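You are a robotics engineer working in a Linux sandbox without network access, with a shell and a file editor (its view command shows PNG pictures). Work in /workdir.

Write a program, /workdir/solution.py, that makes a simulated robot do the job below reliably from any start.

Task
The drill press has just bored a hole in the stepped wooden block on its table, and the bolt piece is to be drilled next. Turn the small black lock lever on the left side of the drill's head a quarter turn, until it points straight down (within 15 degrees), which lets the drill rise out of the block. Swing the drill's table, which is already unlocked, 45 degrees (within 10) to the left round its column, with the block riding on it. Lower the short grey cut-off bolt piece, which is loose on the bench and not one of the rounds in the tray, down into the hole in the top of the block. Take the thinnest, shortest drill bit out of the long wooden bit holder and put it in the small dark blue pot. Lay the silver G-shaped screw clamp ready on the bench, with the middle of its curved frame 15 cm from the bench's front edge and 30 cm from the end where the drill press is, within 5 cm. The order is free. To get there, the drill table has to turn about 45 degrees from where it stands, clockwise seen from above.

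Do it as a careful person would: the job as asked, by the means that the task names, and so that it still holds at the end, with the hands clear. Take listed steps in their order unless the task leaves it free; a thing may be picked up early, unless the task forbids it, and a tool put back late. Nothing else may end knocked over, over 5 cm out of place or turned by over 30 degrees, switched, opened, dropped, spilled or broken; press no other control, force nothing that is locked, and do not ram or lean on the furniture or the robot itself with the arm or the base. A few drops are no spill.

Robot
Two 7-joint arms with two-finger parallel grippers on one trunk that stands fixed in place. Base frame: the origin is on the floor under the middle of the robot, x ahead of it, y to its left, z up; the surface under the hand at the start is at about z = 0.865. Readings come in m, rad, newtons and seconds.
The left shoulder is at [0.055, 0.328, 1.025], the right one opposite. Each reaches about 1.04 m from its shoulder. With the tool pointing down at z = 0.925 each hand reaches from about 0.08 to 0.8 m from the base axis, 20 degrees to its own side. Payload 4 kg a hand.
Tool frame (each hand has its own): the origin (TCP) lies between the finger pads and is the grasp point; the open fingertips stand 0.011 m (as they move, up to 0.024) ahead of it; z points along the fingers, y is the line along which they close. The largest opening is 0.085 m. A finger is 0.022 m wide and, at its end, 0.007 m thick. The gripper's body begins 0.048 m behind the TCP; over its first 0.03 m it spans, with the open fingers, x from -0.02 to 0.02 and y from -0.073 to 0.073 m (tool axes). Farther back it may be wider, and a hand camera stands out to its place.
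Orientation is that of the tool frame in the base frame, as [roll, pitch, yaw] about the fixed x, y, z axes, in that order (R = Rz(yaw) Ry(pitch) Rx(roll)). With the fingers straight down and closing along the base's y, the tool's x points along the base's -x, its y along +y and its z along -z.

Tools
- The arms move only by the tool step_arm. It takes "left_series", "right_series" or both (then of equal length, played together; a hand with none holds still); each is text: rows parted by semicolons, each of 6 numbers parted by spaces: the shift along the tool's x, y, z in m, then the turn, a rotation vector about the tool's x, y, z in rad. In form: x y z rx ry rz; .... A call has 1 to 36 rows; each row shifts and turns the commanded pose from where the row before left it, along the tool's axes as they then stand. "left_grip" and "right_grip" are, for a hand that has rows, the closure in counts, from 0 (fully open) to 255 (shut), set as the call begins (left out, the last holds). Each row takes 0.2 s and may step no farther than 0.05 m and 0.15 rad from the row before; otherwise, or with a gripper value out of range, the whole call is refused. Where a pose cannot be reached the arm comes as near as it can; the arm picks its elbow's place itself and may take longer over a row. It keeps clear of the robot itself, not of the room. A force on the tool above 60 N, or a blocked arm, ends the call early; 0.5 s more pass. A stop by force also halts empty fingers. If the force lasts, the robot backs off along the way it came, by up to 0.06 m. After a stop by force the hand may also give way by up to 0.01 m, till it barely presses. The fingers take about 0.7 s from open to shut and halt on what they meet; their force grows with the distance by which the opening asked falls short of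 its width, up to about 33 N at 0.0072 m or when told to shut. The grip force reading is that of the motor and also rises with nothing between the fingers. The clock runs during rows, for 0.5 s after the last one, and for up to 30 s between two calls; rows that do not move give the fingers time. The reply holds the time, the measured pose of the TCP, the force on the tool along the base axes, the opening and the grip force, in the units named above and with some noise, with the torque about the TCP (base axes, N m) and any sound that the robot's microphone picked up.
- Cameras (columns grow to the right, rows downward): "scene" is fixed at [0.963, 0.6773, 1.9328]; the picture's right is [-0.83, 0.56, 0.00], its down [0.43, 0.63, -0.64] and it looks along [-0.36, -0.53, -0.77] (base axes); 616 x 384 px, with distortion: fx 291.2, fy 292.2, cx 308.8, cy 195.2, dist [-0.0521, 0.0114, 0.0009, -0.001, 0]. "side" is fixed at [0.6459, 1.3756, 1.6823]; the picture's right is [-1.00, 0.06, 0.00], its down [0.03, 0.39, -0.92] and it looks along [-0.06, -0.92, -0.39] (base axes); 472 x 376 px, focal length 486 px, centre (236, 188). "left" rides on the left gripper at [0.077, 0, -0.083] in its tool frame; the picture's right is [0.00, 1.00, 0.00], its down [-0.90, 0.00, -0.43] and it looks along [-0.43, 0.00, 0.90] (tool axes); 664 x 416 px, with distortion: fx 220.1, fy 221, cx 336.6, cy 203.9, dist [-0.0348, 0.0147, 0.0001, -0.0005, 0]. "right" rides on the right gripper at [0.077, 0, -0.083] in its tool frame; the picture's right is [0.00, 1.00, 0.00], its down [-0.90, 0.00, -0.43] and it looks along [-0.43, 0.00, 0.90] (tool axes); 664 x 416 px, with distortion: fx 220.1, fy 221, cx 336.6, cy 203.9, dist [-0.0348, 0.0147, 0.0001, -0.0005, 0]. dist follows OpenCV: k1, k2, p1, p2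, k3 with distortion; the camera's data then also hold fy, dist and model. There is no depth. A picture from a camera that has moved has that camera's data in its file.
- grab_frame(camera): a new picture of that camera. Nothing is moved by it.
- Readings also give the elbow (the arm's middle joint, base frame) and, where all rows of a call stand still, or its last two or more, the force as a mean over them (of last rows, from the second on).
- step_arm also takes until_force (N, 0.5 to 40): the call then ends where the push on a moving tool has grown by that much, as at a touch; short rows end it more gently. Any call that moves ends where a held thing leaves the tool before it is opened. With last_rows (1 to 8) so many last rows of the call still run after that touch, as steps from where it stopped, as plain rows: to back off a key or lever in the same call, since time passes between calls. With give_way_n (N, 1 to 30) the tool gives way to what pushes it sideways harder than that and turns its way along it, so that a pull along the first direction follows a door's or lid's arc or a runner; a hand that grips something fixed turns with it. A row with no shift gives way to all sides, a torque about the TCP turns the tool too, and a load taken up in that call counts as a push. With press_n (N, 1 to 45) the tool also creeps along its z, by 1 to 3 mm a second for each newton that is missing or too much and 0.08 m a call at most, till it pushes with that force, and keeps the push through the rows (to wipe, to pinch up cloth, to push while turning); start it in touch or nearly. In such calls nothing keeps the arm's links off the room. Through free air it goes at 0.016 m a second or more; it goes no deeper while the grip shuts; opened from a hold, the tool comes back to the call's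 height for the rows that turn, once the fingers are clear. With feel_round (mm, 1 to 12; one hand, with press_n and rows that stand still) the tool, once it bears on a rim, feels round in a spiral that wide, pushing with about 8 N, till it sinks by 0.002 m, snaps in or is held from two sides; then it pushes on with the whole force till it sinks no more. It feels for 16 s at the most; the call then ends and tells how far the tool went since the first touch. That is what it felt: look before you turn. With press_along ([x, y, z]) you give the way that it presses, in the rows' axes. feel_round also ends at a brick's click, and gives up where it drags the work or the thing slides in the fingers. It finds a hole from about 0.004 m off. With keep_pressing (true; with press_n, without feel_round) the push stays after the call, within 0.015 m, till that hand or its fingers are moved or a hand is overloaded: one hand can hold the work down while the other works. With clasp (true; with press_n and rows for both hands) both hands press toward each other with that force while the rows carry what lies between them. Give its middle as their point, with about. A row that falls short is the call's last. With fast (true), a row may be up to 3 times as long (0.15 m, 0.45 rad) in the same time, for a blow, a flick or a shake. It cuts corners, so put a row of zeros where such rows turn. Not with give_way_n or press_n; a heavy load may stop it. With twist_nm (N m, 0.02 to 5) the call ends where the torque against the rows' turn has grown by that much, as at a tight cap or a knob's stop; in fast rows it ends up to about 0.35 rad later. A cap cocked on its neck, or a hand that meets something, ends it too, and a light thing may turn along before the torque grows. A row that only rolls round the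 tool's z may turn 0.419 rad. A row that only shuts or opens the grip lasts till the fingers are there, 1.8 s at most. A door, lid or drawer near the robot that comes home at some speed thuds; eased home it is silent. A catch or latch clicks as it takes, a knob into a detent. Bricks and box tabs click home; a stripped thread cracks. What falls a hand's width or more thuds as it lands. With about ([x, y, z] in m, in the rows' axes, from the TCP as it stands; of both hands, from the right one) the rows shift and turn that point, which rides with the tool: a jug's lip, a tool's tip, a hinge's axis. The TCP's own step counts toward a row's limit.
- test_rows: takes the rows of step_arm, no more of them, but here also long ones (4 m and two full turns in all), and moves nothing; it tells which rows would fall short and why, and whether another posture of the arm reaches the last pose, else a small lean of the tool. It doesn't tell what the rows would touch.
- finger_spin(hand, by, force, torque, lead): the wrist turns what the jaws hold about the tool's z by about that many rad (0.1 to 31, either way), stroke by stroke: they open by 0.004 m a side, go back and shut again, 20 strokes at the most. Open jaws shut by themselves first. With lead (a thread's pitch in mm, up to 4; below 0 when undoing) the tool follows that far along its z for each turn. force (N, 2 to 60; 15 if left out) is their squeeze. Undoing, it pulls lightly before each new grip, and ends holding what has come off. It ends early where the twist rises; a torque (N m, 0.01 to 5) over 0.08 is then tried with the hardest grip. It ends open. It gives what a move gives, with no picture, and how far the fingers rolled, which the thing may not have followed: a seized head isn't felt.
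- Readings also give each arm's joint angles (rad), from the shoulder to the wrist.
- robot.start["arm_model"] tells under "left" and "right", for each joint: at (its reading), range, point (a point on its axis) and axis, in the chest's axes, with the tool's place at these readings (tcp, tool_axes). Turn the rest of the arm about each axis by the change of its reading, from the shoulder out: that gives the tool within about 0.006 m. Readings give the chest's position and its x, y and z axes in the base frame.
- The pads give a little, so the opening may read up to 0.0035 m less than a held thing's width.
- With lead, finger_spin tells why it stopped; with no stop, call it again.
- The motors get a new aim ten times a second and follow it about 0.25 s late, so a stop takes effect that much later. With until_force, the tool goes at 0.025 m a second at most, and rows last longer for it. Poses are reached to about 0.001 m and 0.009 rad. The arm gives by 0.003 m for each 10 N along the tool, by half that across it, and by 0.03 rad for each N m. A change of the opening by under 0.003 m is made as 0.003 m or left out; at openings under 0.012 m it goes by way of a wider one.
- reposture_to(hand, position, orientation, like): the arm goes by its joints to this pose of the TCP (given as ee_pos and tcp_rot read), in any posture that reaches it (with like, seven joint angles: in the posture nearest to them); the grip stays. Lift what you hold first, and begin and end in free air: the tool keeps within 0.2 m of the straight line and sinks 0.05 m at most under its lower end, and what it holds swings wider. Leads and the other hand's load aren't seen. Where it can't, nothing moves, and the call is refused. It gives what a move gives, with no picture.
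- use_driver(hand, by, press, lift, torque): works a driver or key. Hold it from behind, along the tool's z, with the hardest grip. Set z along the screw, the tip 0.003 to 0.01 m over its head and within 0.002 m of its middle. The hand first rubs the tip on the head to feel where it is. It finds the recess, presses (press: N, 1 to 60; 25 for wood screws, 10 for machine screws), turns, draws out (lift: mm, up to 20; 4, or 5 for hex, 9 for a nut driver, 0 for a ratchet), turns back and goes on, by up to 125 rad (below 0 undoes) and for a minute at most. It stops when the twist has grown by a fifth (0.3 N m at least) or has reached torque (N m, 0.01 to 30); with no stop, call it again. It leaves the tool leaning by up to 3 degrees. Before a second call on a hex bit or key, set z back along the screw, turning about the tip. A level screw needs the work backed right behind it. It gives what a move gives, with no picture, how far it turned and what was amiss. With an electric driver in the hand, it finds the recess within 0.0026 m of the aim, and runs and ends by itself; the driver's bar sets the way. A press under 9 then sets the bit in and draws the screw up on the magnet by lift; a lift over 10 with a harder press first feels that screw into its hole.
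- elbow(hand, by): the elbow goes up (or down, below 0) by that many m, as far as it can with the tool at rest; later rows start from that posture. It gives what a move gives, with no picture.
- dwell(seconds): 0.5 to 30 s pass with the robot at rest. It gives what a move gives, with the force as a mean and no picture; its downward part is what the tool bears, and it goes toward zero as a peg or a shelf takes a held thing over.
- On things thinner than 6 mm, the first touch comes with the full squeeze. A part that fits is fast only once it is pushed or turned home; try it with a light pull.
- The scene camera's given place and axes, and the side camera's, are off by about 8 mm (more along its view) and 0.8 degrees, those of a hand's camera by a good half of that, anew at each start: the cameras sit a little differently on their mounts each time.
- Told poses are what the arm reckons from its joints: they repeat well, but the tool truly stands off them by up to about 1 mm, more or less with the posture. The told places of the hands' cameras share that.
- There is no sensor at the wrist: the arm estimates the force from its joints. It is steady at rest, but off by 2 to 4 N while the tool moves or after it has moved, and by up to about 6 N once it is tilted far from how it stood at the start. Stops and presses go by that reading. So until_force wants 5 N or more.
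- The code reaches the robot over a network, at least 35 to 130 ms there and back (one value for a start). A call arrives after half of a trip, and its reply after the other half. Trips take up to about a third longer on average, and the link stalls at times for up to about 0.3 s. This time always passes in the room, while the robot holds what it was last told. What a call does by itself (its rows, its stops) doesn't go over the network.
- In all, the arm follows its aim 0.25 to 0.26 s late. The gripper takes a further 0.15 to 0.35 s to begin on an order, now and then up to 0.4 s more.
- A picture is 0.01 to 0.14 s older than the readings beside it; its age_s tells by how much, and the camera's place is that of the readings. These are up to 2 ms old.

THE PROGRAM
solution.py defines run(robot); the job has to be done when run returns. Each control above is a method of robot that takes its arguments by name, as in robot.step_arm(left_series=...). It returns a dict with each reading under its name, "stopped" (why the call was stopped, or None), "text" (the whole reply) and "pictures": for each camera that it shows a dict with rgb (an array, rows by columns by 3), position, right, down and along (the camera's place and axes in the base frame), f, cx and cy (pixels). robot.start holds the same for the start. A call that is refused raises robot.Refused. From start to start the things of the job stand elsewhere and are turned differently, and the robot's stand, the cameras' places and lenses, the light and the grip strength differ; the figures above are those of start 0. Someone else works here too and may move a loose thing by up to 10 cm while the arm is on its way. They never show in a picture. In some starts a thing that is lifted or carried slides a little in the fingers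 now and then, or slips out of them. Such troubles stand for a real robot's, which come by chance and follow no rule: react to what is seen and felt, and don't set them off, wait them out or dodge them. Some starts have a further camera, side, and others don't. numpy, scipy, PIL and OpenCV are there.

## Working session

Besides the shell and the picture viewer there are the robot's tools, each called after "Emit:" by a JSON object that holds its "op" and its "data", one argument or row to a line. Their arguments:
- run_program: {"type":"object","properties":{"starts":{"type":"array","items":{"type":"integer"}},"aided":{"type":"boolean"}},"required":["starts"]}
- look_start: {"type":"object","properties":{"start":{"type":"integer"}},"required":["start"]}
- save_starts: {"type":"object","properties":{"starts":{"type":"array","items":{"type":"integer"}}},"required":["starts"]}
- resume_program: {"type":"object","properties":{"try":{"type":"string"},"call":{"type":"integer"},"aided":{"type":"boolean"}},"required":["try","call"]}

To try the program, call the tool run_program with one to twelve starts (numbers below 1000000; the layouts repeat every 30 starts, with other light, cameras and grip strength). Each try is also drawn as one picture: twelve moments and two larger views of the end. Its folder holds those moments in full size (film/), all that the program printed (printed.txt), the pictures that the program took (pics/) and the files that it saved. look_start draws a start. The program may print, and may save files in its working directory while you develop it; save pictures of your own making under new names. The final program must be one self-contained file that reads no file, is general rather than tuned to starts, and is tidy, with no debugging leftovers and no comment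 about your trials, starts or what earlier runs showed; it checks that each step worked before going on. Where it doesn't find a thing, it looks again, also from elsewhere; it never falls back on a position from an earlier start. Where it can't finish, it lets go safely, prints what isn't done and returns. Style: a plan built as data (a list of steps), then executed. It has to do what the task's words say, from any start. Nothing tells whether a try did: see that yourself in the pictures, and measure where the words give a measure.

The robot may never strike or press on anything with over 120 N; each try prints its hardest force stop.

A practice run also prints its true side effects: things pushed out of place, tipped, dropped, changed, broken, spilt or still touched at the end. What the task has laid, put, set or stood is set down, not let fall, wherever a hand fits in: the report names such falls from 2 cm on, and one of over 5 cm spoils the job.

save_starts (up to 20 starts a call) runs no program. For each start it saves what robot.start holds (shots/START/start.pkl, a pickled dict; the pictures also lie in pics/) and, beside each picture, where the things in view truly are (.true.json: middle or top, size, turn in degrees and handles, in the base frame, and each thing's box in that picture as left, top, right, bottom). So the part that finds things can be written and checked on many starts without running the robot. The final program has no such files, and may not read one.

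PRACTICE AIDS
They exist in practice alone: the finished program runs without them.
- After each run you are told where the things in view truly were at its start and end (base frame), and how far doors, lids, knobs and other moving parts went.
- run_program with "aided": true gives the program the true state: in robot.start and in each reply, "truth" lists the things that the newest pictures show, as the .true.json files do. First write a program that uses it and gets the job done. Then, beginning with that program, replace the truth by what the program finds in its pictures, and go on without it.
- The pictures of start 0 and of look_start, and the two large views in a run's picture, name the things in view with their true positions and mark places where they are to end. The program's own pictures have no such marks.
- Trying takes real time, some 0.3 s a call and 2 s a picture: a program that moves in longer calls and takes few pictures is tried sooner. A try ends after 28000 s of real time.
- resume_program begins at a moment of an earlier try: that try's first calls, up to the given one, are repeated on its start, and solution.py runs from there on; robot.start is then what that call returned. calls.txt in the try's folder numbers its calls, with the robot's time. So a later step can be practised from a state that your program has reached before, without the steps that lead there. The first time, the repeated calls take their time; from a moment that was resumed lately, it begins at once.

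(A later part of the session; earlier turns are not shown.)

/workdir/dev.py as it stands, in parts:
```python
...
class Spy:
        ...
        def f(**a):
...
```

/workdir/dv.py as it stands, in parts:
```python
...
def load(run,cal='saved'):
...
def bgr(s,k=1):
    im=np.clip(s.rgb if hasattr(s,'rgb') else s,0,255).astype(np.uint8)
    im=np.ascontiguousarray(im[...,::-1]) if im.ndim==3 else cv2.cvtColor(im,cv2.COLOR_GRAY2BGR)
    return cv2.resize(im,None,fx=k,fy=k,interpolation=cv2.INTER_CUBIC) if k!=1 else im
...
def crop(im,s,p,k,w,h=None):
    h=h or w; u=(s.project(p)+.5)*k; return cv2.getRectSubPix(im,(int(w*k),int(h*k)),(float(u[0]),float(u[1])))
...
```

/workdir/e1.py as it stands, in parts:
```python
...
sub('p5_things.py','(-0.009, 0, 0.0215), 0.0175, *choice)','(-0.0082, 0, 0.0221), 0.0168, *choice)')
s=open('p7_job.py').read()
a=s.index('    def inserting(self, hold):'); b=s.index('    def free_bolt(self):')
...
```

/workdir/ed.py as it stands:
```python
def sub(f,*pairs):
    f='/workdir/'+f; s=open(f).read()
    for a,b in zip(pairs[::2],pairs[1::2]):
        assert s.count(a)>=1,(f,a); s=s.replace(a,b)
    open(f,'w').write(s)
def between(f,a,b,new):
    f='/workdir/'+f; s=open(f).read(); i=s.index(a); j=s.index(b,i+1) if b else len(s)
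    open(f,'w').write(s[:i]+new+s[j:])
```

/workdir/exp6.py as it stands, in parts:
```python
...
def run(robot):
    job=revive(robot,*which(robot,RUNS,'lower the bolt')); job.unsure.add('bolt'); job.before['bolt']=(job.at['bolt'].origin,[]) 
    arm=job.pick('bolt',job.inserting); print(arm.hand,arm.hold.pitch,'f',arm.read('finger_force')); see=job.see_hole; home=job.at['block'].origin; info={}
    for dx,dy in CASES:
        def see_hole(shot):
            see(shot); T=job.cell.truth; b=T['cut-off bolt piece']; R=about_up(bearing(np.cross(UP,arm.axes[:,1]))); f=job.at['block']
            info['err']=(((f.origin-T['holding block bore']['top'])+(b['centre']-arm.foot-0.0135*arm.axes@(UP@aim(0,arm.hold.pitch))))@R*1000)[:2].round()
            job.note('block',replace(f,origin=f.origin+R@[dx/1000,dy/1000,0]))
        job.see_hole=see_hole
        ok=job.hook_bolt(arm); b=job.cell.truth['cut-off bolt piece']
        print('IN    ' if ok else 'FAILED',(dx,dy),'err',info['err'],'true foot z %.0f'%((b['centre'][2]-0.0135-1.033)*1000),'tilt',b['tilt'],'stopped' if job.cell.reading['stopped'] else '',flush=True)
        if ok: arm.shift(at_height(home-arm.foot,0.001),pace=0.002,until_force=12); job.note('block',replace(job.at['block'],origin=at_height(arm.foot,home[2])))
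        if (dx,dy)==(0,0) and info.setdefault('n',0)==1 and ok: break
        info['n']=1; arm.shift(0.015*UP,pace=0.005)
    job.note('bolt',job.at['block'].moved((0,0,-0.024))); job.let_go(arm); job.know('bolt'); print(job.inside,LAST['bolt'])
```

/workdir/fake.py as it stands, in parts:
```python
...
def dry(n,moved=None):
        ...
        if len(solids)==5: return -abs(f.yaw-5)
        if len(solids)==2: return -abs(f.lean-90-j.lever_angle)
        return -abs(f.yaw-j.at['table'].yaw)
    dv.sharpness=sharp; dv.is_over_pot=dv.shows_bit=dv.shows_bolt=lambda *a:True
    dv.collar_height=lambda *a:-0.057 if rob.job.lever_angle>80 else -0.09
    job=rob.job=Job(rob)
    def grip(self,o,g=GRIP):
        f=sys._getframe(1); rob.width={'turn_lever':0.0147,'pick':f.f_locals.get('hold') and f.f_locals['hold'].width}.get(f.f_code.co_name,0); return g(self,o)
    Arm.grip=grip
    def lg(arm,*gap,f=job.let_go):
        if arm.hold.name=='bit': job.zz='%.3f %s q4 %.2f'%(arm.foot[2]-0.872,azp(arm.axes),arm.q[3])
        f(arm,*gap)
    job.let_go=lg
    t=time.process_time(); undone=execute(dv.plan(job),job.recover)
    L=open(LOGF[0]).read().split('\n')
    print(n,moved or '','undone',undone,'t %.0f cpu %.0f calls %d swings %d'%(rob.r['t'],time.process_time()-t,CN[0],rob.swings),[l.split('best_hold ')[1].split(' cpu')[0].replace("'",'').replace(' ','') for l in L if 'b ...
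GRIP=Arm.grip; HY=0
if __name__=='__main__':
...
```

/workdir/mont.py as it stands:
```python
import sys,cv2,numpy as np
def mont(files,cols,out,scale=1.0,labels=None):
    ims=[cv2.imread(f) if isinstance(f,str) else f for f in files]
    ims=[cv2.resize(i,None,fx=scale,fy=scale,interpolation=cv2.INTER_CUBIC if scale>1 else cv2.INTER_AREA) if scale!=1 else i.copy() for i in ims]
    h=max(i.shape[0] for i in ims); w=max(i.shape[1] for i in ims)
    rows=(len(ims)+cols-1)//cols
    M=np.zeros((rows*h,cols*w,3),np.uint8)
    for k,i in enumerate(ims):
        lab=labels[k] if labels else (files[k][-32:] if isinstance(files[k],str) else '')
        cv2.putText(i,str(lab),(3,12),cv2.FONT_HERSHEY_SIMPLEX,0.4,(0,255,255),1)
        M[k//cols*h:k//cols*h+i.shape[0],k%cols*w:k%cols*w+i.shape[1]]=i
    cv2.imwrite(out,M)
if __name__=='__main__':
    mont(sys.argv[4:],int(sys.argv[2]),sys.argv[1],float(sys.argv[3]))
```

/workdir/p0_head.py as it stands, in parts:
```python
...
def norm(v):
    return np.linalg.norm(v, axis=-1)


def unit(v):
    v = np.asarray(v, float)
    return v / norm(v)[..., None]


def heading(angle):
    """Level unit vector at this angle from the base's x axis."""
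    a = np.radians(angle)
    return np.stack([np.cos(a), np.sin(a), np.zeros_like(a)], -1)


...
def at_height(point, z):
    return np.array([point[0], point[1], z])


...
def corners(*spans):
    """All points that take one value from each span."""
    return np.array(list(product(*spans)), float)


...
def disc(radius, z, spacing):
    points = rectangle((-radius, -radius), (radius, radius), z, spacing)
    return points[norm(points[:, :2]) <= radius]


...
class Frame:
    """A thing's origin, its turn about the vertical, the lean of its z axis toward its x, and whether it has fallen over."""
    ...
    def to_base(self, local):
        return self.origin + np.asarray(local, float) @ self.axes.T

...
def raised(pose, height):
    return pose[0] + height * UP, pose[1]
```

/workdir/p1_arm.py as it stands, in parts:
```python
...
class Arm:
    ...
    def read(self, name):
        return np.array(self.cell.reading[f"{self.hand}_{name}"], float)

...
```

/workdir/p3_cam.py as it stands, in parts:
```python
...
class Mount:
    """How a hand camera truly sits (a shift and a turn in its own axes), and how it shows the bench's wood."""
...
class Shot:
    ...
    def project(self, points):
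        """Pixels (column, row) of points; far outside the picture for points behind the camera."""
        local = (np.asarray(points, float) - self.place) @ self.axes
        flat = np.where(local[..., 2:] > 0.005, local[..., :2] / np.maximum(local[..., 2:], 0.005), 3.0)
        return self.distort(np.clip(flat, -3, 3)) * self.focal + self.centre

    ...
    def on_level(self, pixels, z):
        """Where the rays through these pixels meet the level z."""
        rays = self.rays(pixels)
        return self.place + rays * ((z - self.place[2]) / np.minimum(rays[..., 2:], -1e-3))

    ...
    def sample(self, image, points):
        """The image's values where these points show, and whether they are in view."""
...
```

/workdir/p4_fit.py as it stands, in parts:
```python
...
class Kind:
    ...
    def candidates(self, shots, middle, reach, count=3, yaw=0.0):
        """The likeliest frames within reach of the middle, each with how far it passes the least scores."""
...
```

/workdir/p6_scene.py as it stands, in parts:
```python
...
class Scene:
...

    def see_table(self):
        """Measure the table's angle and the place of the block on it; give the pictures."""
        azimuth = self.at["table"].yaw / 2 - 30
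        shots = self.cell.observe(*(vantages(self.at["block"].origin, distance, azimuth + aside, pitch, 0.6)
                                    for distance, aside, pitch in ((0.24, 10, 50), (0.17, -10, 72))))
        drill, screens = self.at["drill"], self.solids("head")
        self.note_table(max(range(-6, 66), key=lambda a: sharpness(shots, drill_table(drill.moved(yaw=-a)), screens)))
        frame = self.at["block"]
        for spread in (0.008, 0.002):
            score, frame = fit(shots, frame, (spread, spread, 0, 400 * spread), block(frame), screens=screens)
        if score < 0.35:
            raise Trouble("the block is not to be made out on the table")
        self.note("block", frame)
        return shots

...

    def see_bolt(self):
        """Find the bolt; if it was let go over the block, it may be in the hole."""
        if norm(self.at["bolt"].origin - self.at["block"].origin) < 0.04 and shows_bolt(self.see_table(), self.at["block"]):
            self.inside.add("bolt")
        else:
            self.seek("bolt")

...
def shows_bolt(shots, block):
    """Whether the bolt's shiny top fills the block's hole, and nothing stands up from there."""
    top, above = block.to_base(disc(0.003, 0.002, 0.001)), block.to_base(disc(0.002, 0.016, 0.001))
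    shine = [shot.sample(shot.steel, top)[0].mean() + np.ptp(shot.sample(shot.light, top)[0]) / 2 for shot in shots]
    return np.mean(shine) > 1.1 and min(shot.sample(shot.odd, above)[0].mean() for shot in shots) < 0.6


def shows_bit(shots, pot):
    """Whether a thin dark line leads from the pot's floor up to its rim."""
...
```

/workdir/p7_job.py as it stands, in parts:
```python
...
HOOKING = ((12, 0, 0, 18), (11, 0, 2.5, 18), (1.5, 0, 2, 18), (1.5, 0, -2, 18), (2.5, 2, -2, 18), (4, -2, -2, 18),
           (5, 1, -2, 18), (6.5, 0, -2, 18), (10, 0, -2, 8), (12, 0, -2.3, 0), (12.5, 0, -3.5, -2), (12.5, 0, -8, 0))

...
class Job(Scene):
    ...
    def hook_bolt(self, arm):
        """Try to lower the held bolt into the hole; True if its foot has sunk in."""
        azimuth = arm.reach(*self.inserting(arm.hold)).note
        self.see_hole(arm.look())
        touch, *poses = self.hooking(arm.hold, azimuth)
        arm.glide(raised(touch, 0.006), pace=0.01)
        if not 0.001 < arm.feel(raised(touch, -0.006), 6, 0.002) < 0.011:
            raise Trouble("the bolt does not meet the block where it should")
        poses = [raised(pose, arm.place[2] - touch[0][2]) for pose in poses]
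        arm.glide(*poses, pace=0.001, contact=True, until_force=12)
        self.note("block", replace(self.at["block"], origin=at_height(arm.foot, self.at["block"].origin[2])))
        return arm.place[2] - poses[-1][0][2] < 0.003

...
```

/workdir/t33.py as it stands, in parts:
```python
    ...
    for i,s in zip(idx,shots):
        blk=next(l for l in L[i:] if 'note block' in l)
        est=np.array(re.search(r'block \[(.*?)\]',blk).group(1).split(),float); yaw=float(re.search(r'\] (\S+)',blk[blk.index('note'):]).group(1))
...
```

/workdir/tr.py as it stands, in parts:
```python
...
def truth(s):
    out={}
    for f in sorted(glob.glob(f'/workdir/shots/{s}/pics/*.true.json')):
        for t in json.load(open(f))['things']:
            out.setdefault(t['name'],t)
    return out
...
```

```bash
cd /workdir && python3 - <<'E'
from ed import sub
sub('exp6.py',"job.before['bolt']=(job.at['bolt'].origin,[]) ","job.before['bolt']=(job.at['bolt'].origin,job.surveys)")
sub('fake.py',"    Arm.grip=grip\n","""    Arm.grip=grip
    def feel(self,pose,*a,f=FEEL):
        if sys._getframe(1).f_code.co_name=='hook_bolt': f(self,raised(pose,0.006),*a); return 0.006
        return f(self,pose,*a)
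    Arm.feel=feel
""","GRIP=Arm.grip;","GRIP=Arm.grip; FEEL=Arm.feel;")
E
python3 fake.py 14 2>&1 | tail -3
```

```text
14  undone [] t 294 cpu 31 calls 145 swings 6 ['bolt(right,50)', 'bolt(right,50)', 'bit(left,42)', 'clamp(left,90)'] foot 0.007 az -59 p 42 q4 1.00
```

Emit:
{"op": "resume_program", "data": {
  "try": "034_start15",
  "call": 102,
  "aided": true
}}

```text
start 15: the program ran to its end; ended at 682 s after 172 calls; force stops 0; side effects: none; picture: runs/041_start15/film.png
truly, at the start (base frame, m): quill lock lever middle [0.61, -0.253, 1.272], turned to 90.0 degrees (shut 0.0, open 90.0); drill table middle [0.676, -0.297, 0.978], turned to 0.0 degrees (shut 0.0, open 60.0); cut-off bolt piece middle [0.425, 0.046, 0.878], turned -143.0 degrees; holding block bore top [0.652, -0.311, 1.009], turned -90.0 degrees; 3 mm drill bit middle [0.91, 0.436, 0.903], turned 30.0 degrees; dip pot middle [1.017, 0.059, 0.89], turned -13.0 degrees; rusty screw clamp middle [0.551, 0.211, 0.877], turned -93.0 degrees; workbench top [0.65, 0.54, 0.865], turned -90.0 degrees; start button middle [0.589, -0.297, 1.289], slid to -0.0 (shut 0.0, open 0.004); chuck sleeve middle [0.652, -0.311, 1.155], turned to 0.0 degrees (shut -290.0, open 700.0); 9.5 mm drill bit middle [0.652, -0.311, 1.089], turned -90.0 degrees; speed dial middle [0.582, -0.317, 1.319], turned to -0.0 degrees (shut 0.0, open 220.0); chuck collar middle [0.652, -0.311, 1.179], turned to -0.0 degrees (shut 0.0, open 360.0); vice screw middle [0.57, 0.369, 0.908], turned to -0.0 degrees (shut -4200.0, open 3540.0); quill middle [0.652, -0.311, 1.256], slid to -0.0 (shut -0.036, open 0.014); split holding block middle [0.652, -0.305, 1.01], turned -90.0 degrees
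truly, at the end (base frame, m): quill lock lever middle [0.635, -0.251, 1.247], turned to -0.0 degrees (shut 0.0, open 90.0); drill table middle [0.709, -0.223, 0.978], turned to 45.1 degrees (shut 0.0, open 60.0); cut-off bolt piece middle [0.682, -0.22, 1.023], turned 111.0 degrees; holding block bore top [0.682, -0.22, 1.009], turned -147.0 degrees; dip pot middle [1.017, 0.059, 0.89], turned -13.0 degrees; rusty screw clamp middle [0.551, 0.211, 0.877], turned -93.0 degrees; workbench top [0.65, 0.54, 0.865], turned -90.0 degrees; split holding block middle [0.687, -0.217, 1.01], turned -147.0 degrees; 9.5 mm drill bit middle [0.652, -0.311, 1.125], turned -90.0 degrees; chuck sleeve middle [0.652, -0.311, 1.191], turned to 0.0 degrees (shut -290.0, open 700.0); chuck collar middle [0.652, -0.311, 1.215], turned to -0.0 degrees (shut 0.0, open 360.0); table collar middle [0.781, -0.3, 0.96], slid to -0.013 (shut 0.0, open 0.13); aluminium round middle [0.683, -0.077, 0.874], turned 12.0 degrees; aluminium round middle [0.729, -0.084, 0.874], turned 100.0 degrees; brass round middle [0.736, -0.051, 0.874], turned -8.0 degrees; stock tray middle [0.71, -0.03, 0.873], turned -90.0 degrees
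truly, parts that move: quill lock lever turns from 0 (shut) to 90 (open) degrees: 90 at the start, -0 to 90 on the way, -0 at the end; drill table turns from 0 (shut) to 60 (open) degrees: 0 at the start, 0 to 45.1 on the way, 45.1 at the end; start button slides from 0 (shut) to 4 (open) mm: -0 at the start, -0 to -0 on the way, -0 at the end; chuck sleeve turns from -290 (shut) to 700 (open) degrees: 0 at the start, 0 to 0 on the way, 0 at the end; speed dial turns from 0 (shut) to 220 (open) degrees: -0 at the start, -0 to -0 on the way, -0 at the end; chuck collar turns from 0 (shut) to 360 (open) degrees: -0 at the start, -0 to -0 on the way, -0 at the end; vice screw turns from -4200 (shut) to 3540 (open) degrees: -0 at the start, -0 to -0 on the way, -0 at the end; quill slides from -36 (shut) to 14 (open) mm: -0 at the start, -0 to -0 on the way, -0 at the end
left 50 f 25.5
IN     (0, 0) err [1. 1.] true foot z -6 tilt 1 
IN     (2, 0) err [1. 0.] true foot z -6 tilt 0 
IN     (-2, 0) err [ 1. -0.] true foot z -6 tilt 0 
IN     (0, 2) err [-0.  0.] true foot z -6 tilt 0 
IN     (0, -2) err [1. 1.] true foot z -6 tilt 1 
IN     (2, 2) err [1. 1.] true foot z -6 tilt 0 
IN     (-2, -2) err [1. 1.] true foot z -6 tilt 0 
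IN     (3, 0) err [1. 0.] true foot z -6 tilt 1 
IN     (-3, 0) err [2. 1.] true foot z -6 tilt 1 
IN     (0, 3) err [ 1. -0.] true foot z -6 tilt 0 
IN     (0, -3) err [1. 1.] true foot z -6 tilt 1 
IN     (0, 0) err [1. 1.] true foot z -6 tilt 1 
{'bolt'} [ 0.682 -0.22   1.023]
```

```bash
cd /workdir && python3 - <<'E'
from ed import sub
sub('p7_job.py','(12.5, 0, -8, 0))','(12.5, 0, -9.5, 0))','poses[-1][0][2] < 0.003','poses[-1][0][2] < 0.004')
E
grep -E "^\[(14[0-9]|20[01]) .*note bolt" runs/034_start13/log.txt | cut -c1-150
```

```text
[147 288s]   note bolt [ 0.4868 -0.1868  0.865 ] 164.7 FALLEN err [-1.2 -0.8] true [ 0.488 -0.186  0.87 ] yaw -102.0 tilt 90 cpu0.0
[201 401s]   note bolt [ 0.4989 -0.2013  0.865 ] 32.3 FALLEN err [-1.1 -2.3] true [ 0.5   -0.199  0.87 ] yaw -54.0 tilt 90 cpu0.0
```

Emit:
{"op": "resume_program", "data": {
  "try": "034_start13",
  "call": 147,
  "aided": true
}}

```text
start 13: the program ran to its end; ended at 737 s after 169 calls; force stops 0; side effects: none; picture: runs/042_start13/film.png
truly, at the start (base frame, m): quill lock lever middle [0.61, -0.303, 1.272], turned to 90.0 degrees (shut 0.0, open 90.0); drill table middle [0.676, -0.347, 0.978], turned to 0.0 degrees (shut 0.0, open 60.0); cut-off bolt piece middle [0.349, -0.202, 0.878], turned -71.0 degrees; holding block bore top [0.652, -0.361, 1.009], turned -90.0 degrees; 3 mm drill bit middle [0.91, 0.386, 0.903], turned 30.0 degrees; dip pot middle [0.816, -0.09, 0.89], turned -26.0 degrees; rusty screw clamp middle [0.552, 0.095, 0.877], turned -90.0 degrees; workbench top [0.65, 0.49, 0.865], turned -90.0 degrees; start button middle [0.589, -0.347, 1.289], slid to -0.0 (shut 0.0, open 0.004); chuck sleeve middle [0.652, -0.361, 1.155],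 turned to 0.0 degrees (shut -290.0, open 700.0); 9.5 mm drill bit middle [0.652, -0.361, 1.089], turned -90.0 degrees; chuck collar middle [0.652, -0.361, 1.179], turned to -0.0 degrees (shut 0.0, open 360.0); speed dial middle [0.582, -0.367, 1.319], turned to -0.0 degrees (shut 0.0, open 220.0); vice screw middle [0.57, 0.319, 0.908], turned to -0.0 degrees (shut -4200.0, open 3540.0); split holding block middle [0.652, -0.355, 1.01], turned -90.0 degrees; quill middle [0.652, -0.361, 1.256], slid to -0.0 (shut -0.036, open 0.014)
truly, at the end (base frame, m): quill lock lever middle [0.635, -0.301, 1.247], turned to -0.0 degrees (shut 0.0, open 90.0); drill table middle [0.708, -0.274, 0.978], turned to 44.3 degrees (shut 0.0, open 60.0); cut-off bolt piece middle [0.677, -0.261, 1.023], turned 105.0 degrees; holding block bore top [0.677, -0.261, 1.009], turned -130.0 degrees; 3 mm drill bit middle [0.91, 0.386, 0.903], turned 30.0 degrees; dip pot middle [0.816, -0.09, 0.89], turned -26.0 degrees; rusty screw clamp middle [0.552, 0.095, 0.877], turned -90.0 degrees; workbench top [0.65, 0.49, 0.865], turned -90.0 degrees; split holding block middle [0.681, -0.257, 1.01], turned -130.0 degrees; 9.5 mm drill bit middle [0.652, -0.361, 1.125], turned -90.0 degrees; chuck sleeve middle [0.652, -0.361, 1.191], turned to 0.0 degrees (shut -290.0, open 700.0); chuck collar middle [0.652, -0.361, 1.215], turned to -0.0 degrees (shut 0.0, open 360.0); aluminium round middle [0.683, -0.127, 0.874], turned 12.0 degrees; table collar middle [0.781, -0.35, 0.96], slid to -0.013 (shut 0.0, open 0.13); aluminium round middle [0.729, -0.134, 0.874], turned 100.0 degrees; brass round middle [0.736, -0.101, 0.874], turned -8.0 degrees
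truly, parts that move: quill lock lever turns from 0 (shut) to 90 (open) degrees: 90 at the start, -0 to 90 on the way, -0 at the end; drill table turns from 0 (shut) to 60 (open) degrees: 0 at the start, 0 to 44.3 on the way, 44.3 at the end; start button slides from 0 (shut) to 4 (open) mm: -0 at the start, -0 to -0 on the way, -0 at the end; chuck sleeve turns from -290 (shut) to 700 (open) degrees: 0 at the start, 0 to 0 on the way, 0 at the end; chuck collar turns from 0 (shut) to 360 (open) degrees: -0 at the start, -0 to -0 on the way, -0 at the end; speed dial turns from 0 (shut) to 220 (open) degrees: -0 at the start, -0 to -0 on the way, -0 at the end; vice screw turns from -4200 (shut) to 3540 (open) degrees: -0 at the start, -0 to -0 on the way, -0 at the end; quill slides from -36 (shut) to 14 (open) mm: -0 at the start, -36 to -0 on the way, -36 at the end
right 7 f 25.6
IN     (0, 0) err [ 1. -1.] true foot z -6 tilt 1 
IN     (2, 0) err [ 1. -1.] true foot z -6 tilt 1 
IN     (-2, 0) err [ 0. -2.] true foot z -6 tilt 1 
IN     (0, 2) err [ 1. -2.] true foot z -4 tilt 2 
IN     (0, -2) err [ 1. -1.] true foot z -6 tilt 1 
IN     (2, 2) err [ 1. -1.] true foot z -6 tilt 1 
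IN     (-2, -2) err [ 0. -2.] true foot z -6 tilt 0 
IN     (3, 0) err [ 1. -1.] true foot z -6 tilt 0 
IN     (-3, 0) err [ 1. -1.] true foot z -6 tilt 0 
FAILED (0, 3) err [ 1. -2.] true foot z 2 tilt 19 stopped
FAILED (0, -3) err [ 0. -2.] true foot z 0 tilt 1 
IN     (0, 0) err [ 1. -1.] true foot z -6 tilt 1 
{'bolt'} [ 0.677 -0.261  1.023]
```

```bash
cd /workdir && grep -n "HOOKING = " -A2 p7_job.py && grep -n "< 0.004$" p7_job.py && cat solution.py && ls runs | tail -3 && cat t31.py t32.py | head -60
```

```text
17:HOOKING = ((12, 0, 0, 18), (11, 0, 2.5, 18), (1.5, 0, 2, 18), (1.5, 0, -2, 18), (2.5, 2, -2, 18), (4, -2, -2, 18),
18-           (5, 1, -2, 18), (6.5, 0, -2, 18), (10, 0, -2, 8), (12, 0, -2.3, 0), (12.5, 0, -3.5, -2), (12.5, 0, -9.5, 0))
19-
254:        return arm.place[2] - poses[-1][0][2] < 0.004
import sys; sys.path.insert(0,'/workdir')
from exp6 import run
040_start15
041_start15
042_start13
from dv import *
import tr
def score(shots,pot,radii,rim=0.021,step=6):
    start,aside,rad=corners(range(0,360,step),range(-60,61,step*2),radii).T
    top=-0.023*heading(start)+POT_HEIGHT*UP; foot=rad[:,None]*heading(start+aside)+POT_FLOOR*UP
    lines=pot.to_base(np.linspace(foot,top,14,axis=1)[:,1:-1]); total,count=0.0,0
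    for shot in shots:
        dark,seen=shot.sample(shot.dark_lines,lines)
        seen&=norm((shot.on_level(shot.project(lines),pot.origin[2]+POT_HEIGHT)-pot.origin)[...,:2])<rim
        total,count=total+(dark*seen).sum(1),count+seen.sum(1)
    return (total/np.maximum(count,12)).max()
sets=[]
for d in sorted(glob.glob('runs/01[4-9]*')+glob.glob('runs/02*')):
    if not os.path.exists(d+'/shots.pkl'): continue
    run=d[5:]; S=load(run); num=lambda s:int(s.tag.split()[0]); k=0
    for a,b in zip(S,S[1:]):
        if a.tag.split()[1]!=b.tag.split()[1] or num(b)-num(a)>5 or not a.truth or 'dip pot' not in a.truth or 'views_of' not in a.tag: continue
        p=at_height(a.truth['dip pot']['centre'],0.865); sh=[a,b]
        if not all(norm(s.project(p)-s.centre)<70 and norm(s.place-p)<0.4 for s in sh): continue
        sc,pot=POT.candidates(sh,p,0.02,1)[0]
        t=a.truth.get('3 mm drill bit'); inside=bool(t) and norm((np.array(t['centre'])-p)[:2])<0.026
        k+=1
        if k<6: print(run,num(a),'IN ' if inside else 'out',' '.join('%.2f'%score(sh,pot,*o) for o in(((0.02,),),((0,0.007,0.014,0.02),),((0,0.007,0.014,0.02),0.019),((0,0.005,0.01,0.015,0.02),0.02,4))))
from t14 import *
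for n in map(int,sys.argv[1:]):
    j=scene(n); B=j.at['bench']; out=[]
    for p in ((0.22,0.62),(0.4,0.72),(0.64,0.74)):
        row=''
        for yaw in (0,45,90,135):
            j.note('bit',Frame(B.to_base((*p,0)),yaw,fallen=True)); r=j.best_hold('bit',j.potting)
            if r: row+=' %s%d'%(r[0].hand[0],r[1].pitch)
            else:
                j.surveys=[]; dv.evidence=lambda shots,l,p:np.ones(p.shape[:-1]); r=j.best_hold('bit',partial(setting,j.spots_for('bit'))); row+=' (%s)'%(r and r[1].pitch)
        out.append(row)
    j.note('bit',Frame(B.to_base((0.22,0.62,0)),0,fallen=True))
    hs=[]
    for h in HOLDS['bit'][1][:2]:
        w,l=j.potting(h); r=j.cell.arms['left'].rank(w,replace(l,alone=True))
        hs.append(r and '%.1f foot %.3f %s'%(r[0][0],(r[0][1].poses[2][0]+r[0][1].poses[2][1]@h.foot)[2]-0.872,azp(r[0][1].poses[2][1])))
    print(n,'|'.join(out),hs,flush=True)
```

```bash
cd /workdir && grep -E "shows_bolt|shows_bit" runs/0{2,3,4}*/log.txt | sed -e 's/ cpu.*//; s#runs/##; s#/log.txt:# #' | awk '{print $1,$2,$4,$5}' | tr '\n' ';'; echo; grep -E "^\[(30[0-9]|31[0-9]|32[0-9]|33[0-9]|34[0-9]) " runs/021_start64/log.txt | grep -E "look|shows|sightings|TROUBLE|=====|note (pot|bit)" | sed -e 's/ cpu.*//' | cut -c1-170 | head -40
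```

```text
020_start12 [237 shows_bolt True;021_start60 [155 shows_bolt True;021_start60 [205 shows_bit True;021_start62 [131 shows_bolt True;021_start62 [183 shows_bit True;021_start63 [124 shows_bolt True;021_start63 [174 shows_bit True;021_start64 [259 shows_bolt True;021_start64 [308 shows_bit False;021_start64 [316 shows_bit False;021_start64 [419 shows_bit True;021_start66 [136 shows_bolt False;021_start66 [219 shows_bolt False;021_start66 [306 shows_bolt False;021_start66 [395 shows_bolt False;021_start66 [477 shows_bolt True;021_start66 [554 shows_bit True;021_start67 [128 shows_bolt True;021_start67 [178 shows_bit True;021_start68 [128 shows_bolt True;034_start11 [277 shows_bolt True;034_start11 [324 shows_bit False;034_start11 [332 shows_bit True;034_start12 [130 shows_bolt True;034_start12 [174 shows_bit True;034_start13 [240 shows_bolt True;034_start13 [289 shows_bit True;034_start14 [318 shows_bolt True;034_start14 [368 shows_bit True;034_start15 [192 shows_bolt True;034_start15 [241 shows_bit True;041_start15 [274 shows_bolt True;042_start13 [316 shows_bolt True;
[304 723s] look move_bit/see_bit/seek/views_of
[308 728s] look move_bit/see_bit/seek/views_of
[308 728s]   sightings pot n=2 0.15@[ 0.98  -0.068  0.865]
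[308 728s]   note pot [ 0.9796 -0.0682  0.865 ] 0.0  err [-0.4 -2.2] true [ 0.98  -0.066  0.89 ] yaw 177.0 tilt 0
[308 728s]   shows_bit False
[312 734s] look move_bit/see_bit/views_of
[316 738s] look move_bit/see_bit/views_of
[316 738s]   shows_bit False
[320 743s] look move_bit/see_bit/see_holder/views_of
[324 747s] look move_bit/see_bit/see_holder/views_of
[324 747s]   sightings holder n=2 0.23@[0.911 0.285 0.865] -0.16@[0.878 0.184 0.865]
[328 754s] look move_bit/see_bit/seek/views_of
[332 758s] look move_bit/see_bit/seek/views_of
[332 758s]   sightings bit n=2 -1.09@[ 0.996 -0.044  0.865]F -1.39@[ 0.963 -0.08   0.865]F
[332 758s]   sightings bit n=2 -0.41@[ 1.053 -0.168  0.865]F -0.49@[ 1.075 -0.155  0.865]F -0.51@[ 1.029 -0.184  0.865]F
[336 767s] look move_bit/see_bit/seek/views_of
[340 773s] look move_bit/see_bit/seek/views_of
[340 773s]   sightings bit n=2 -1.60@[ 0.978 -0.067  0.865]F
[340 773s]   sightings bit n=2 -0.33@[0.972 0.098 0.865]F -0.56@[ 1.075 -0.154  0.865]F -0.56@[ 1.053 -0.168  0.865]F
[347 789s] look move_bit/see_bit/seek/suggestions
```

```bash
cd /workdir && cat > t39.py <<'E'
from dv import *
rows=[]
for run,calls in(('021_start64',(304,308,312,316,419)),('034_start11',(320,324,328,332,0)),('034_start13',(285,289,0,0,0))):
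    S={int(s.tag.split()[0]):s for s in load(run)}; row=[]
    for c in calls:
        if c not in S: row.append(np.zeros((240,240,3),np.uint8)); continue
        s=S[c]; p=at_height(s.truth['dip pot']['centre'],0.865); im=bgr(s,4); im=crop(im,s,p+0.035*UP,4,60); cv2.putText(im,'%s %d'%(run[9:],c),(2,14),0,.5,(0,255,255),1); row.append(im)
        print(run,c,s.tag.split()[1][-25:],'d %.2f pitch %.0f'%(norm(s.place-p),np.degrees(np.arcsin(unit(s.place-p)[2]))),s.truth.get('3 mm drill bit'))
    rows.append(np.hstack(row))
cv2.imwrite('v.png',np.vstack(rows))
E
python3 t39.py | cut -c1-220
```

```text
021_start64 304 bit/see_bit/seek/views_of d 0.29 pitch 69 {'name': '3 mm drill bit', 'centre': [0.966, -0.068, 0.897], 'size': [0.003, 0.003, 0.061], 'yaw': 79.0, 'tilt': 155, 'foot_top_z': [0.869, 0.926]}
021_start64 308 bit/see_bit/seek/views_of d 0.29 pitch 69 {'name': '3 mm drill bit', 'centre': [0.966, -0.068, 0.897], 'size': [0.003, 0.003, 0.061], 'yaw': 79.0, 'tilt': 155, 'foot_top_z': [0.869, 0.926]}
021_start64 312 move_bit/see_bit/views_of d 0.23 pitch 67 {'name': '3 mm drill bit', 'centre': [0.966, -0.068, 0.897], 'size': [0.003, 0.003, 0.061], 'yaw': 79.0, 'tilt': 155, 'foot_top_z': [0.869, 0.926]}
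021_start64 316 move_bit/see_bit/views_of d 0.22 pitch 67 {'name': '3 mm drill bit', 'centre': [0.966, -0.068, 0.897], 'size': [0.003, 0.003, 0.061], 'yaw': 79.0, 'tilt': 155, 'foot_top_z': [0.869, 0.926]}
021_start64 419 bit/see_bit/seek/views_of d 0.29 pitch 69 {'name': '3 mm drill bit', 'centre': [0.966, -0.068, 0.897], 'size': [0.003, 0.003, 0.061], 'yaw': 79.0, 'tilt': 155, 'foot_top_z': [0.869, 0.926]}
034_start11 320 bit/see_bit/seek/views_of d 0.29 pitch 68 {'name': '3 mm drill bit', 'centre': [0.852, -0.016, 0.898], 'size': [0.003, 0.003, 0.061], 'yaw': 10.0, 'tilt': 157, 'foot_top_z': [0.869, 0.926]}
034_start11 324 bit/see_bit/seek/views_of d 0.29 pitch 68 {'name': '3 mm drill bit', 'centre': [0.852, -0.016, 0.898], 'size': [0.003, 0.003, 0.061], 'yaw': 10.0, 'tilt': 157, 'foot_top_z': [0.869, 0.926]}
034_start11 328 move_bit/see_bit/views_of d 0.22 pitch 78 {'name': '3 mm drill bit', 'centre': [0.852, -0.016, 0.898], 'size': [0.003, 0.003, 0.061], 'yaw': 10.0, 'tilt': 157, 'foot_top_z': [0.869, 0.926]}
034_start11 332 move_bit/see_bit/views_of d 0.22 pitch 79 {'name': '3 mm drill bit', 'centre': [0.852, -0.016, 0.898], 'size': [0.003, 0.003, 0.061], 'yaw': 10.0, 'tilt': 157, 'foot_top_z': [0.869, 0.926]}
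034_start13 285 bit/see_bit/seek/views_of d 0.29 pitch 68 {'name': '3 mm drill bit', 'centre': [0.805, -0.084, 0.897], 'size': [0.003, 0.003, 0.061], 'yaw': 16.0, 'tilt': 155, 'foot_top_z': [0.869, 0.926]}
034_start13 289 bit/see_bit/seek/views_of d 0.29 pitch 69 {'name': '3 mm drill bit', 'centre': [0.805, -0.084, 0.897], 'size': [0.003, 0.003, 0.061], 'yaw': 16.0, 'tilt': 155, 'foot_top_z': [0.869, 0.926]}
```

View /workdir/v.png

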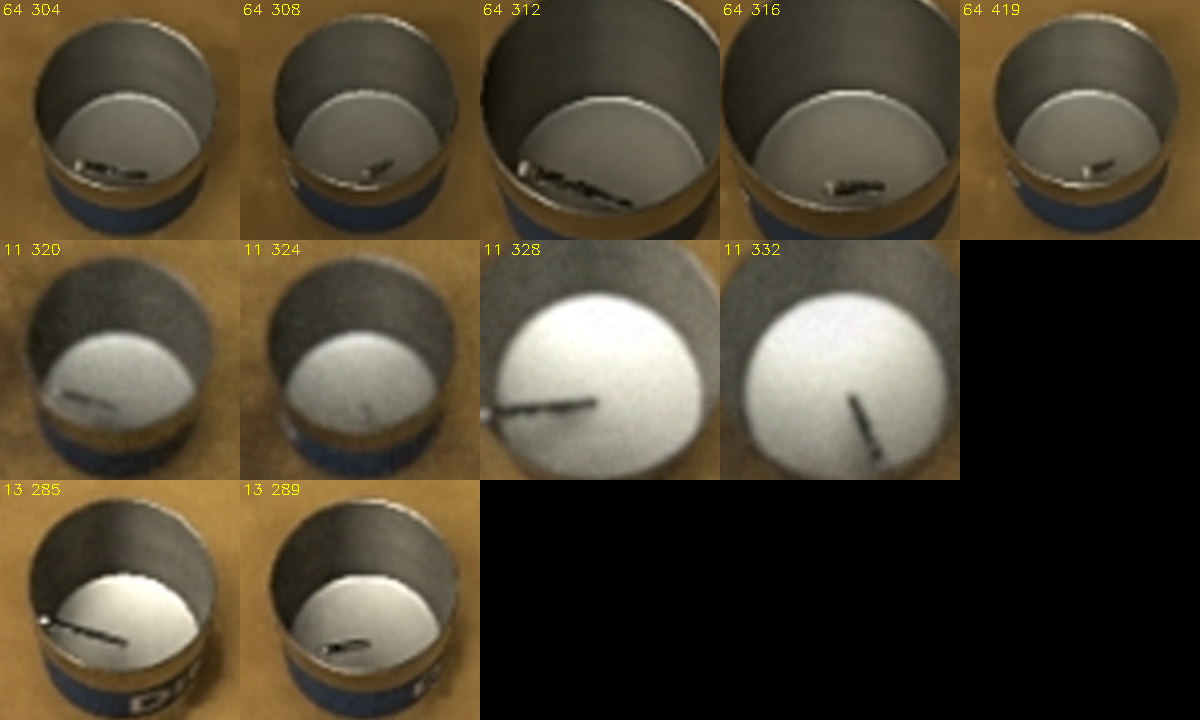

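```bash
cd /workdir && cat > t40.py <<'E'
from dv import *
def pairs():
    if os.path.exists('pots.pkl'): return pickle.load(open('pots.pkl','rb'))
    out=[]
    for d in sorted(glob.glob('runs/01[5-9]*')+glob.glob('runs/02[01]*')+glob.glob('runs/034*')):
        if not os.path.exists(d+'/shots.pkl'): continue
        run=d[5:]; S=load(run); num=lambda s:int(s.tag.split()[0]); k=0
        for a,b in zip(S,S[1:]):
            if a.tag.split()[1]!=b.tag.split()[1] or num(b)-num(a)>5 or not a.truth or 'dip pot' not in a.truth or 'views_of' not in a.tag: continue
            p=at_height(a.truth['dip pot']['centre'],0.865); sh=[a,b]
            if not all(norm(s.project(p)-s.centre)<70 and norm(s.place-p)<0.4 for s in sh): continue
            sc,pot=POT.candidates(sh,p,0.02,1)[0]
            t=a.truth.get('3 mm drill bit'); inside=bool(t) and norm((np.array(t['centre'])-p)[:2])<0.026
            k+=1
            if k<6:
                for s in sh: m=Mount(); m.error,m.wood=s.mount.error.copy(),s.mount.wood; s.mount=m
                out.append((run,num(a),inside,sh,pot))
    pickle.dump(out,open('pots.pkl','wb')); return out
def score(shots,pot,rim=0.02,layer='dark_lines'):
    lean, aside, out = corners(range(0, 360, 4), range(-60, 61, 8), np.linspace(0, 0.02, 5)).T
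    foot, top = POT_FLOOR * UP - out[:, None] * heading(lean + aside), POT_HEIGHT * UP + 0.023 * heading(lean)
    lines = pot.to_base(np.linspace(foot, top, 14, axis=1)[:, 1:-1]); total, count = 0.0, 0
    for shot in shots:
        dark, seen = shot.sample(getattr(shot,layer), lines)
        seen &= norm((shot.on_level(shot.project(lines), pot.origin[2] + POT_HEIGHT) - pot.origin)[..., :2]) < rim
        total, count = total + (dark * seen).sum(1), count + seen.sum(1)
    return (total / np.maximum(count, 12)).max()
if __name__=='__main__':
    P=pairs()
    for flag in(True,False): print(flag,' '.join('%s/%d:%.2f'%(r[2]+r[9:],c,score(sh,pot)) for r,c,i,sh,pot in P if i==flag))
E
time python3 t40.py
```

```text
True 51/158:0.90 55/129:0.91 60/219:0.96 618/187:0.45 626/183:0.50 723/458:0.99 726/194:0.87 77/221:0.90 939/501:0.85 939/509:0.70 939/526:0.50 160/201:0.76 162/178:0.50 163/170:0.92 164/304:0.24 164/312:0.18 164/328:0.24 164/332:0.26 167/174:0.86 411/320:0.21 411/328:0.71 412/170:0.86 413/285:0.88 414/364:0.92
False 51/113:0.06 52/101:0.08 53/116:0.18 54/134:0.14 54/173:0.15 54/187:0.13 54/199:0.12 54/211:0.12 55/86:0.07 60/173:0.06 618/142:0.06 626/137:0.13 67/140:0.15 67/246:0.16 723/414:0.09 726/140:0.13 73/249:0.18 77/142:0.14 939/459:0.15 939/530:0.52 012/245:0.08 160/162:0.09 162/141:0.11 163/131:0.13 164/263:0.07 166/513:0.19 166/550:0.62 167/132:0.15 411/281:0.07 412/134:0.09 413/244:0.15 414/326:0.05 415/200:0.18 415/237:0.59
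real	0m16.111s
user	0m12.860s
sys	0m1.087s
```

```bash
cd /workdir && cat > t41.py <<'E'
from t40 import *
P=[(r,c,i or (r[-2:],c) in(('39',530),('66',550),('15',237)),sh,pot) for r,c,i,sh,pot in pairs()]
def parts(shots,pot,n=14):
    lean, aside, out = corners(range(0, 360, 4), range(-60, 61, 8), np.linspace(0, 0.02, 5)).T
    foot, top = POT_FLOOR * UP - out[:, None] * heading(lean + aside), POT_HEIGHT * UP + 0.023 * heading(lean)
    lines = pot.to_base(np.linspace(foot, top, n, axis=1)[:, 1:-1]); R=[]
    for shot in shots:
        dark, seen = shot.sample(shot.dark_lines, lines)
        R.append((dark*seen,np.where(seen,norm((shot.on_level(shot.project(lines), pot.origin[2] + POT_HEIGHT) - pot.origin)[..., :2]),1)))
    return R
def floor(shots,pot,rim,rf,k):
    pts=pot.to_base(disc(rf,POT_FLOOR,0.0007)); v=[]
    for shot in shots:
        dark,seen=shot.sample(shot.dark_lines,pts); seen&=norm((shot.on_level(shot.project(pts), pot.origin[2] + POT_HEIGHT) - pot.origin)[..., :2])<rim
        v.append(np.sort(dark*seen)[-k:].mean())
    return max(v)
D=[parts(sh,pot) for *_,sh,pot in P]; I=np.array([p[2] for p in P])
def show(n,s): s=np.array(s); print(n,'in',np.sort(s[I])[:7].round(2),'out',np.sort(s[~I])[-5:].round(2))
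for rim in(0.02,0.021,0.022):
    for m in(12,8,5):
        show((rim,m),[(sum((d*(r<rim)).sum(1) for d,r in R)/np.maximum(sum((r<rim).sum(1) for d,r in R),m)).max() for R in D])
for rim in(0.02,0.0215):
    for rf in(0.016,0.019):
        for k in(20,40): show(('floor',rim,rf,k),[floor(sh,pot,rim,rf,k) for *_,sh,pot in P])
E
python3 t41.py
```

```text
(0.02, 12) in [0.18 0.21 0.24 0.24 0.26 0.45 0.5 ] out [0.16 0.18 0.18 0.18 0.19]
(0.02, 8) in [0.18 0.21 0.24 0.24 0.39 0.45 0.54] out [0.18 0.18 0.19 0.19 0.2 ]
(0.02, 5) in [0.18 0.21 0.24 0.24 0.42 0.45 0.54] out [0.18 0.19 0.19 0.2  0.21]
(0.021, 12) in [0.23 0.35 0.39 0.4  0.42 0.43 0.53] out [0.19 0.21 0.21 0.21 0.23]
(0.021, 8) in [0.23 0.35 0.39 0.42 0.43 0.54 0.54] out [0.22 0.23 0.23 0.23 0.23]
(0.021, 5) in [0.23 0.35 0.39 0.42 0.43 0.54 0.54] out [0.23 0.23 0.23 0.23 0.25]
(0.022, 12) in [0.24 0.42 0.47 0.47 0.52 0.53 0.57] out [0.22 0.22 0.22 0.25 0.27]
(0.022, 8) in [0.24 0.42 0.47 0.47 0.53 0.57 0.58] out [0.23 0.24 0.24 0.26 0.28]
(0.022, 5) in [0.24 0.42 0.47 0.47 0.53 0.57 0.58] out [0.23 0.24 0.24 0.28 0.3 ]
('floor', 0.02, 0.016, 20) in [0.48 0.52 0.52 0.69 0.75 0.84 0.84] out [0.2  0.21 0.21 0.22 0.24]
('floor', 0.02, 0.016, 40) in [0.35 0.39 0.45 0.51 0.52 0.63 0.67] out [0.17 0.18 0.18 0.2  0.21]
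('floor', 0.02, 0.019, 20) in [0.55 0.66 0.68 0.69 0.77 0.84 0.86] out [0.21 0.21 0.22 0.24 0.26]
('floor', 0.02, 0.019, 40) in [0.42 0.46 0.47 0.58 0.59 0.63 0.7 ] out [0.18 0.18 0.21 0.21 0.21]
('floor', 0.0215, 0.016, 20) in [0.48 0.66 0.86 0.87 0.88 0.89 0.95] out [0.27 0.28 0.28 0.29 0.3 ]
('floor', 0.0215, 0.016, 40) in [0.45 0.56 0.74 0.75 0.75 0.76 0.83] out [0.25 0.25 0.26 0.26 0.26]
('floor', 0.0215, 0.019, 20) in [0.68 0.68 0.87 0.88 0.89 0.9  0.97] out [0.27 0.28 0.28 0.29 0.41]
('floor', 0.0215, 0.019, 40) in [0.6  0.61 0.75 0.76 0.76 0.77 0.85] out [0.25 0.26 0.26 0.26 0.34]
```

```bash
cd /workdir && python3 - <<'E'
from ed import between
between('p6_scene.py','def shows_bit(','def is_over_pot','''def shows_bit(shots, pot):
    """Whether a thin dark streak lies over that part of the pot's floor which shows through its mouth."""
    floor = pot.to_base(disc(0.019, POT_FLOOR, 0.0007))
    for shot in shots:
        dark, seen = shot.sample(shot.dark_lines, floor)
        seen &= norm((shot.on_level(shot.project(floor), pot.origin[2] + POT_HEIGHT) - pot.origin)[:, :2]) < 0.02
        if np.sort(dark * seen)[-20:].mean() > 0.4:
            return True
    return False


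''')
E
cat > t42.py <<'E'
from dv import *
def tables():
    if os.path.exists('tables.pkl'): return pickle.load(open('tables.pkl','rb'))
    out=[]
    for d in sorted(glob.glob('runs/01[6-9]*')+glob.glob('runs/02[01]*')+glob.glob('runs/034*')+glob.glob('runs/04[12]*')):
        if not os.path.exists(d+'/shots.pkl'): continue
        run=d[5:]; S=load(run); num=lambda s:int(s.tag.split()[0]); L=open(d+'/log.txt').read().split('\n')
        for a,b in zip(S,S[1:]):
            if a.tag.split()[1]!=b.tag.split()[1] or num(b)-num(a)>6 or not b.truth or not a.tag.endswith('see_table'): continue
            ls=[l for l in L if l.startswith('[%d '%num(b)) and 'note block' in l]
            if not ls: continue
            w=ls[-1].split('note block [')[1].split(']'); f=Frame(np.array(w[0].split(),float),float(w[1].split()[0]))
            t=b.truth.get('cut-off bolt piece') or a.truth.get('cut-off bolt piece'); near=t and norm(np.array(t['centre'])-f.origin)<0.06
            state='empty' if not near else 'in' if t['centre'][2]<1.025 and norm((t['centre']-f.origin)[:2])<0.005 else 'near'
            if not t and 'see_bolt' in a.tag: state='in?'
            for s in(a,b): m=Mount(); m.error,m.wood=s.mount.error.copy(),s.mount.wood; s.mount=m
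            out.append((run,num(b),state,[a,b],f))
    pickle.dump(out,open('tables.pkl','wb')); return out
if __name__=='__main__':
    T=tables(); ims=[]; import collections; print(collections.Counter(t[2] for t in T))
    pick=[t for t in T if t[2]=='near'][:6]+[t for t in T if t[2].startswith('in')][::2][:12]+[t for t in T if t[2]=='empty'][::8][:6]
    for run,c,st,sh,f in pick:
        im=np.hstack([crop(bgr(s,3),s,f.origin,3,36,56) for s in sh]); cv2.putText(im,'%s %d %s %d'%(run[9:],c,st,shows_bolt(sh,f)),(2,14),0,.5,(0,255,255),1); ims.append(im)
    ims+=[ims[0]*0]*(24-len(ims)); cv2.imwrite('v.png',np.vstack([np.hstack(ims[i:i+6]) for i in(0,6,12,18)]))
E
python3 t42.py
```

```text
Counter({'empty': 34, 'in': 20, 'near': 6})
```

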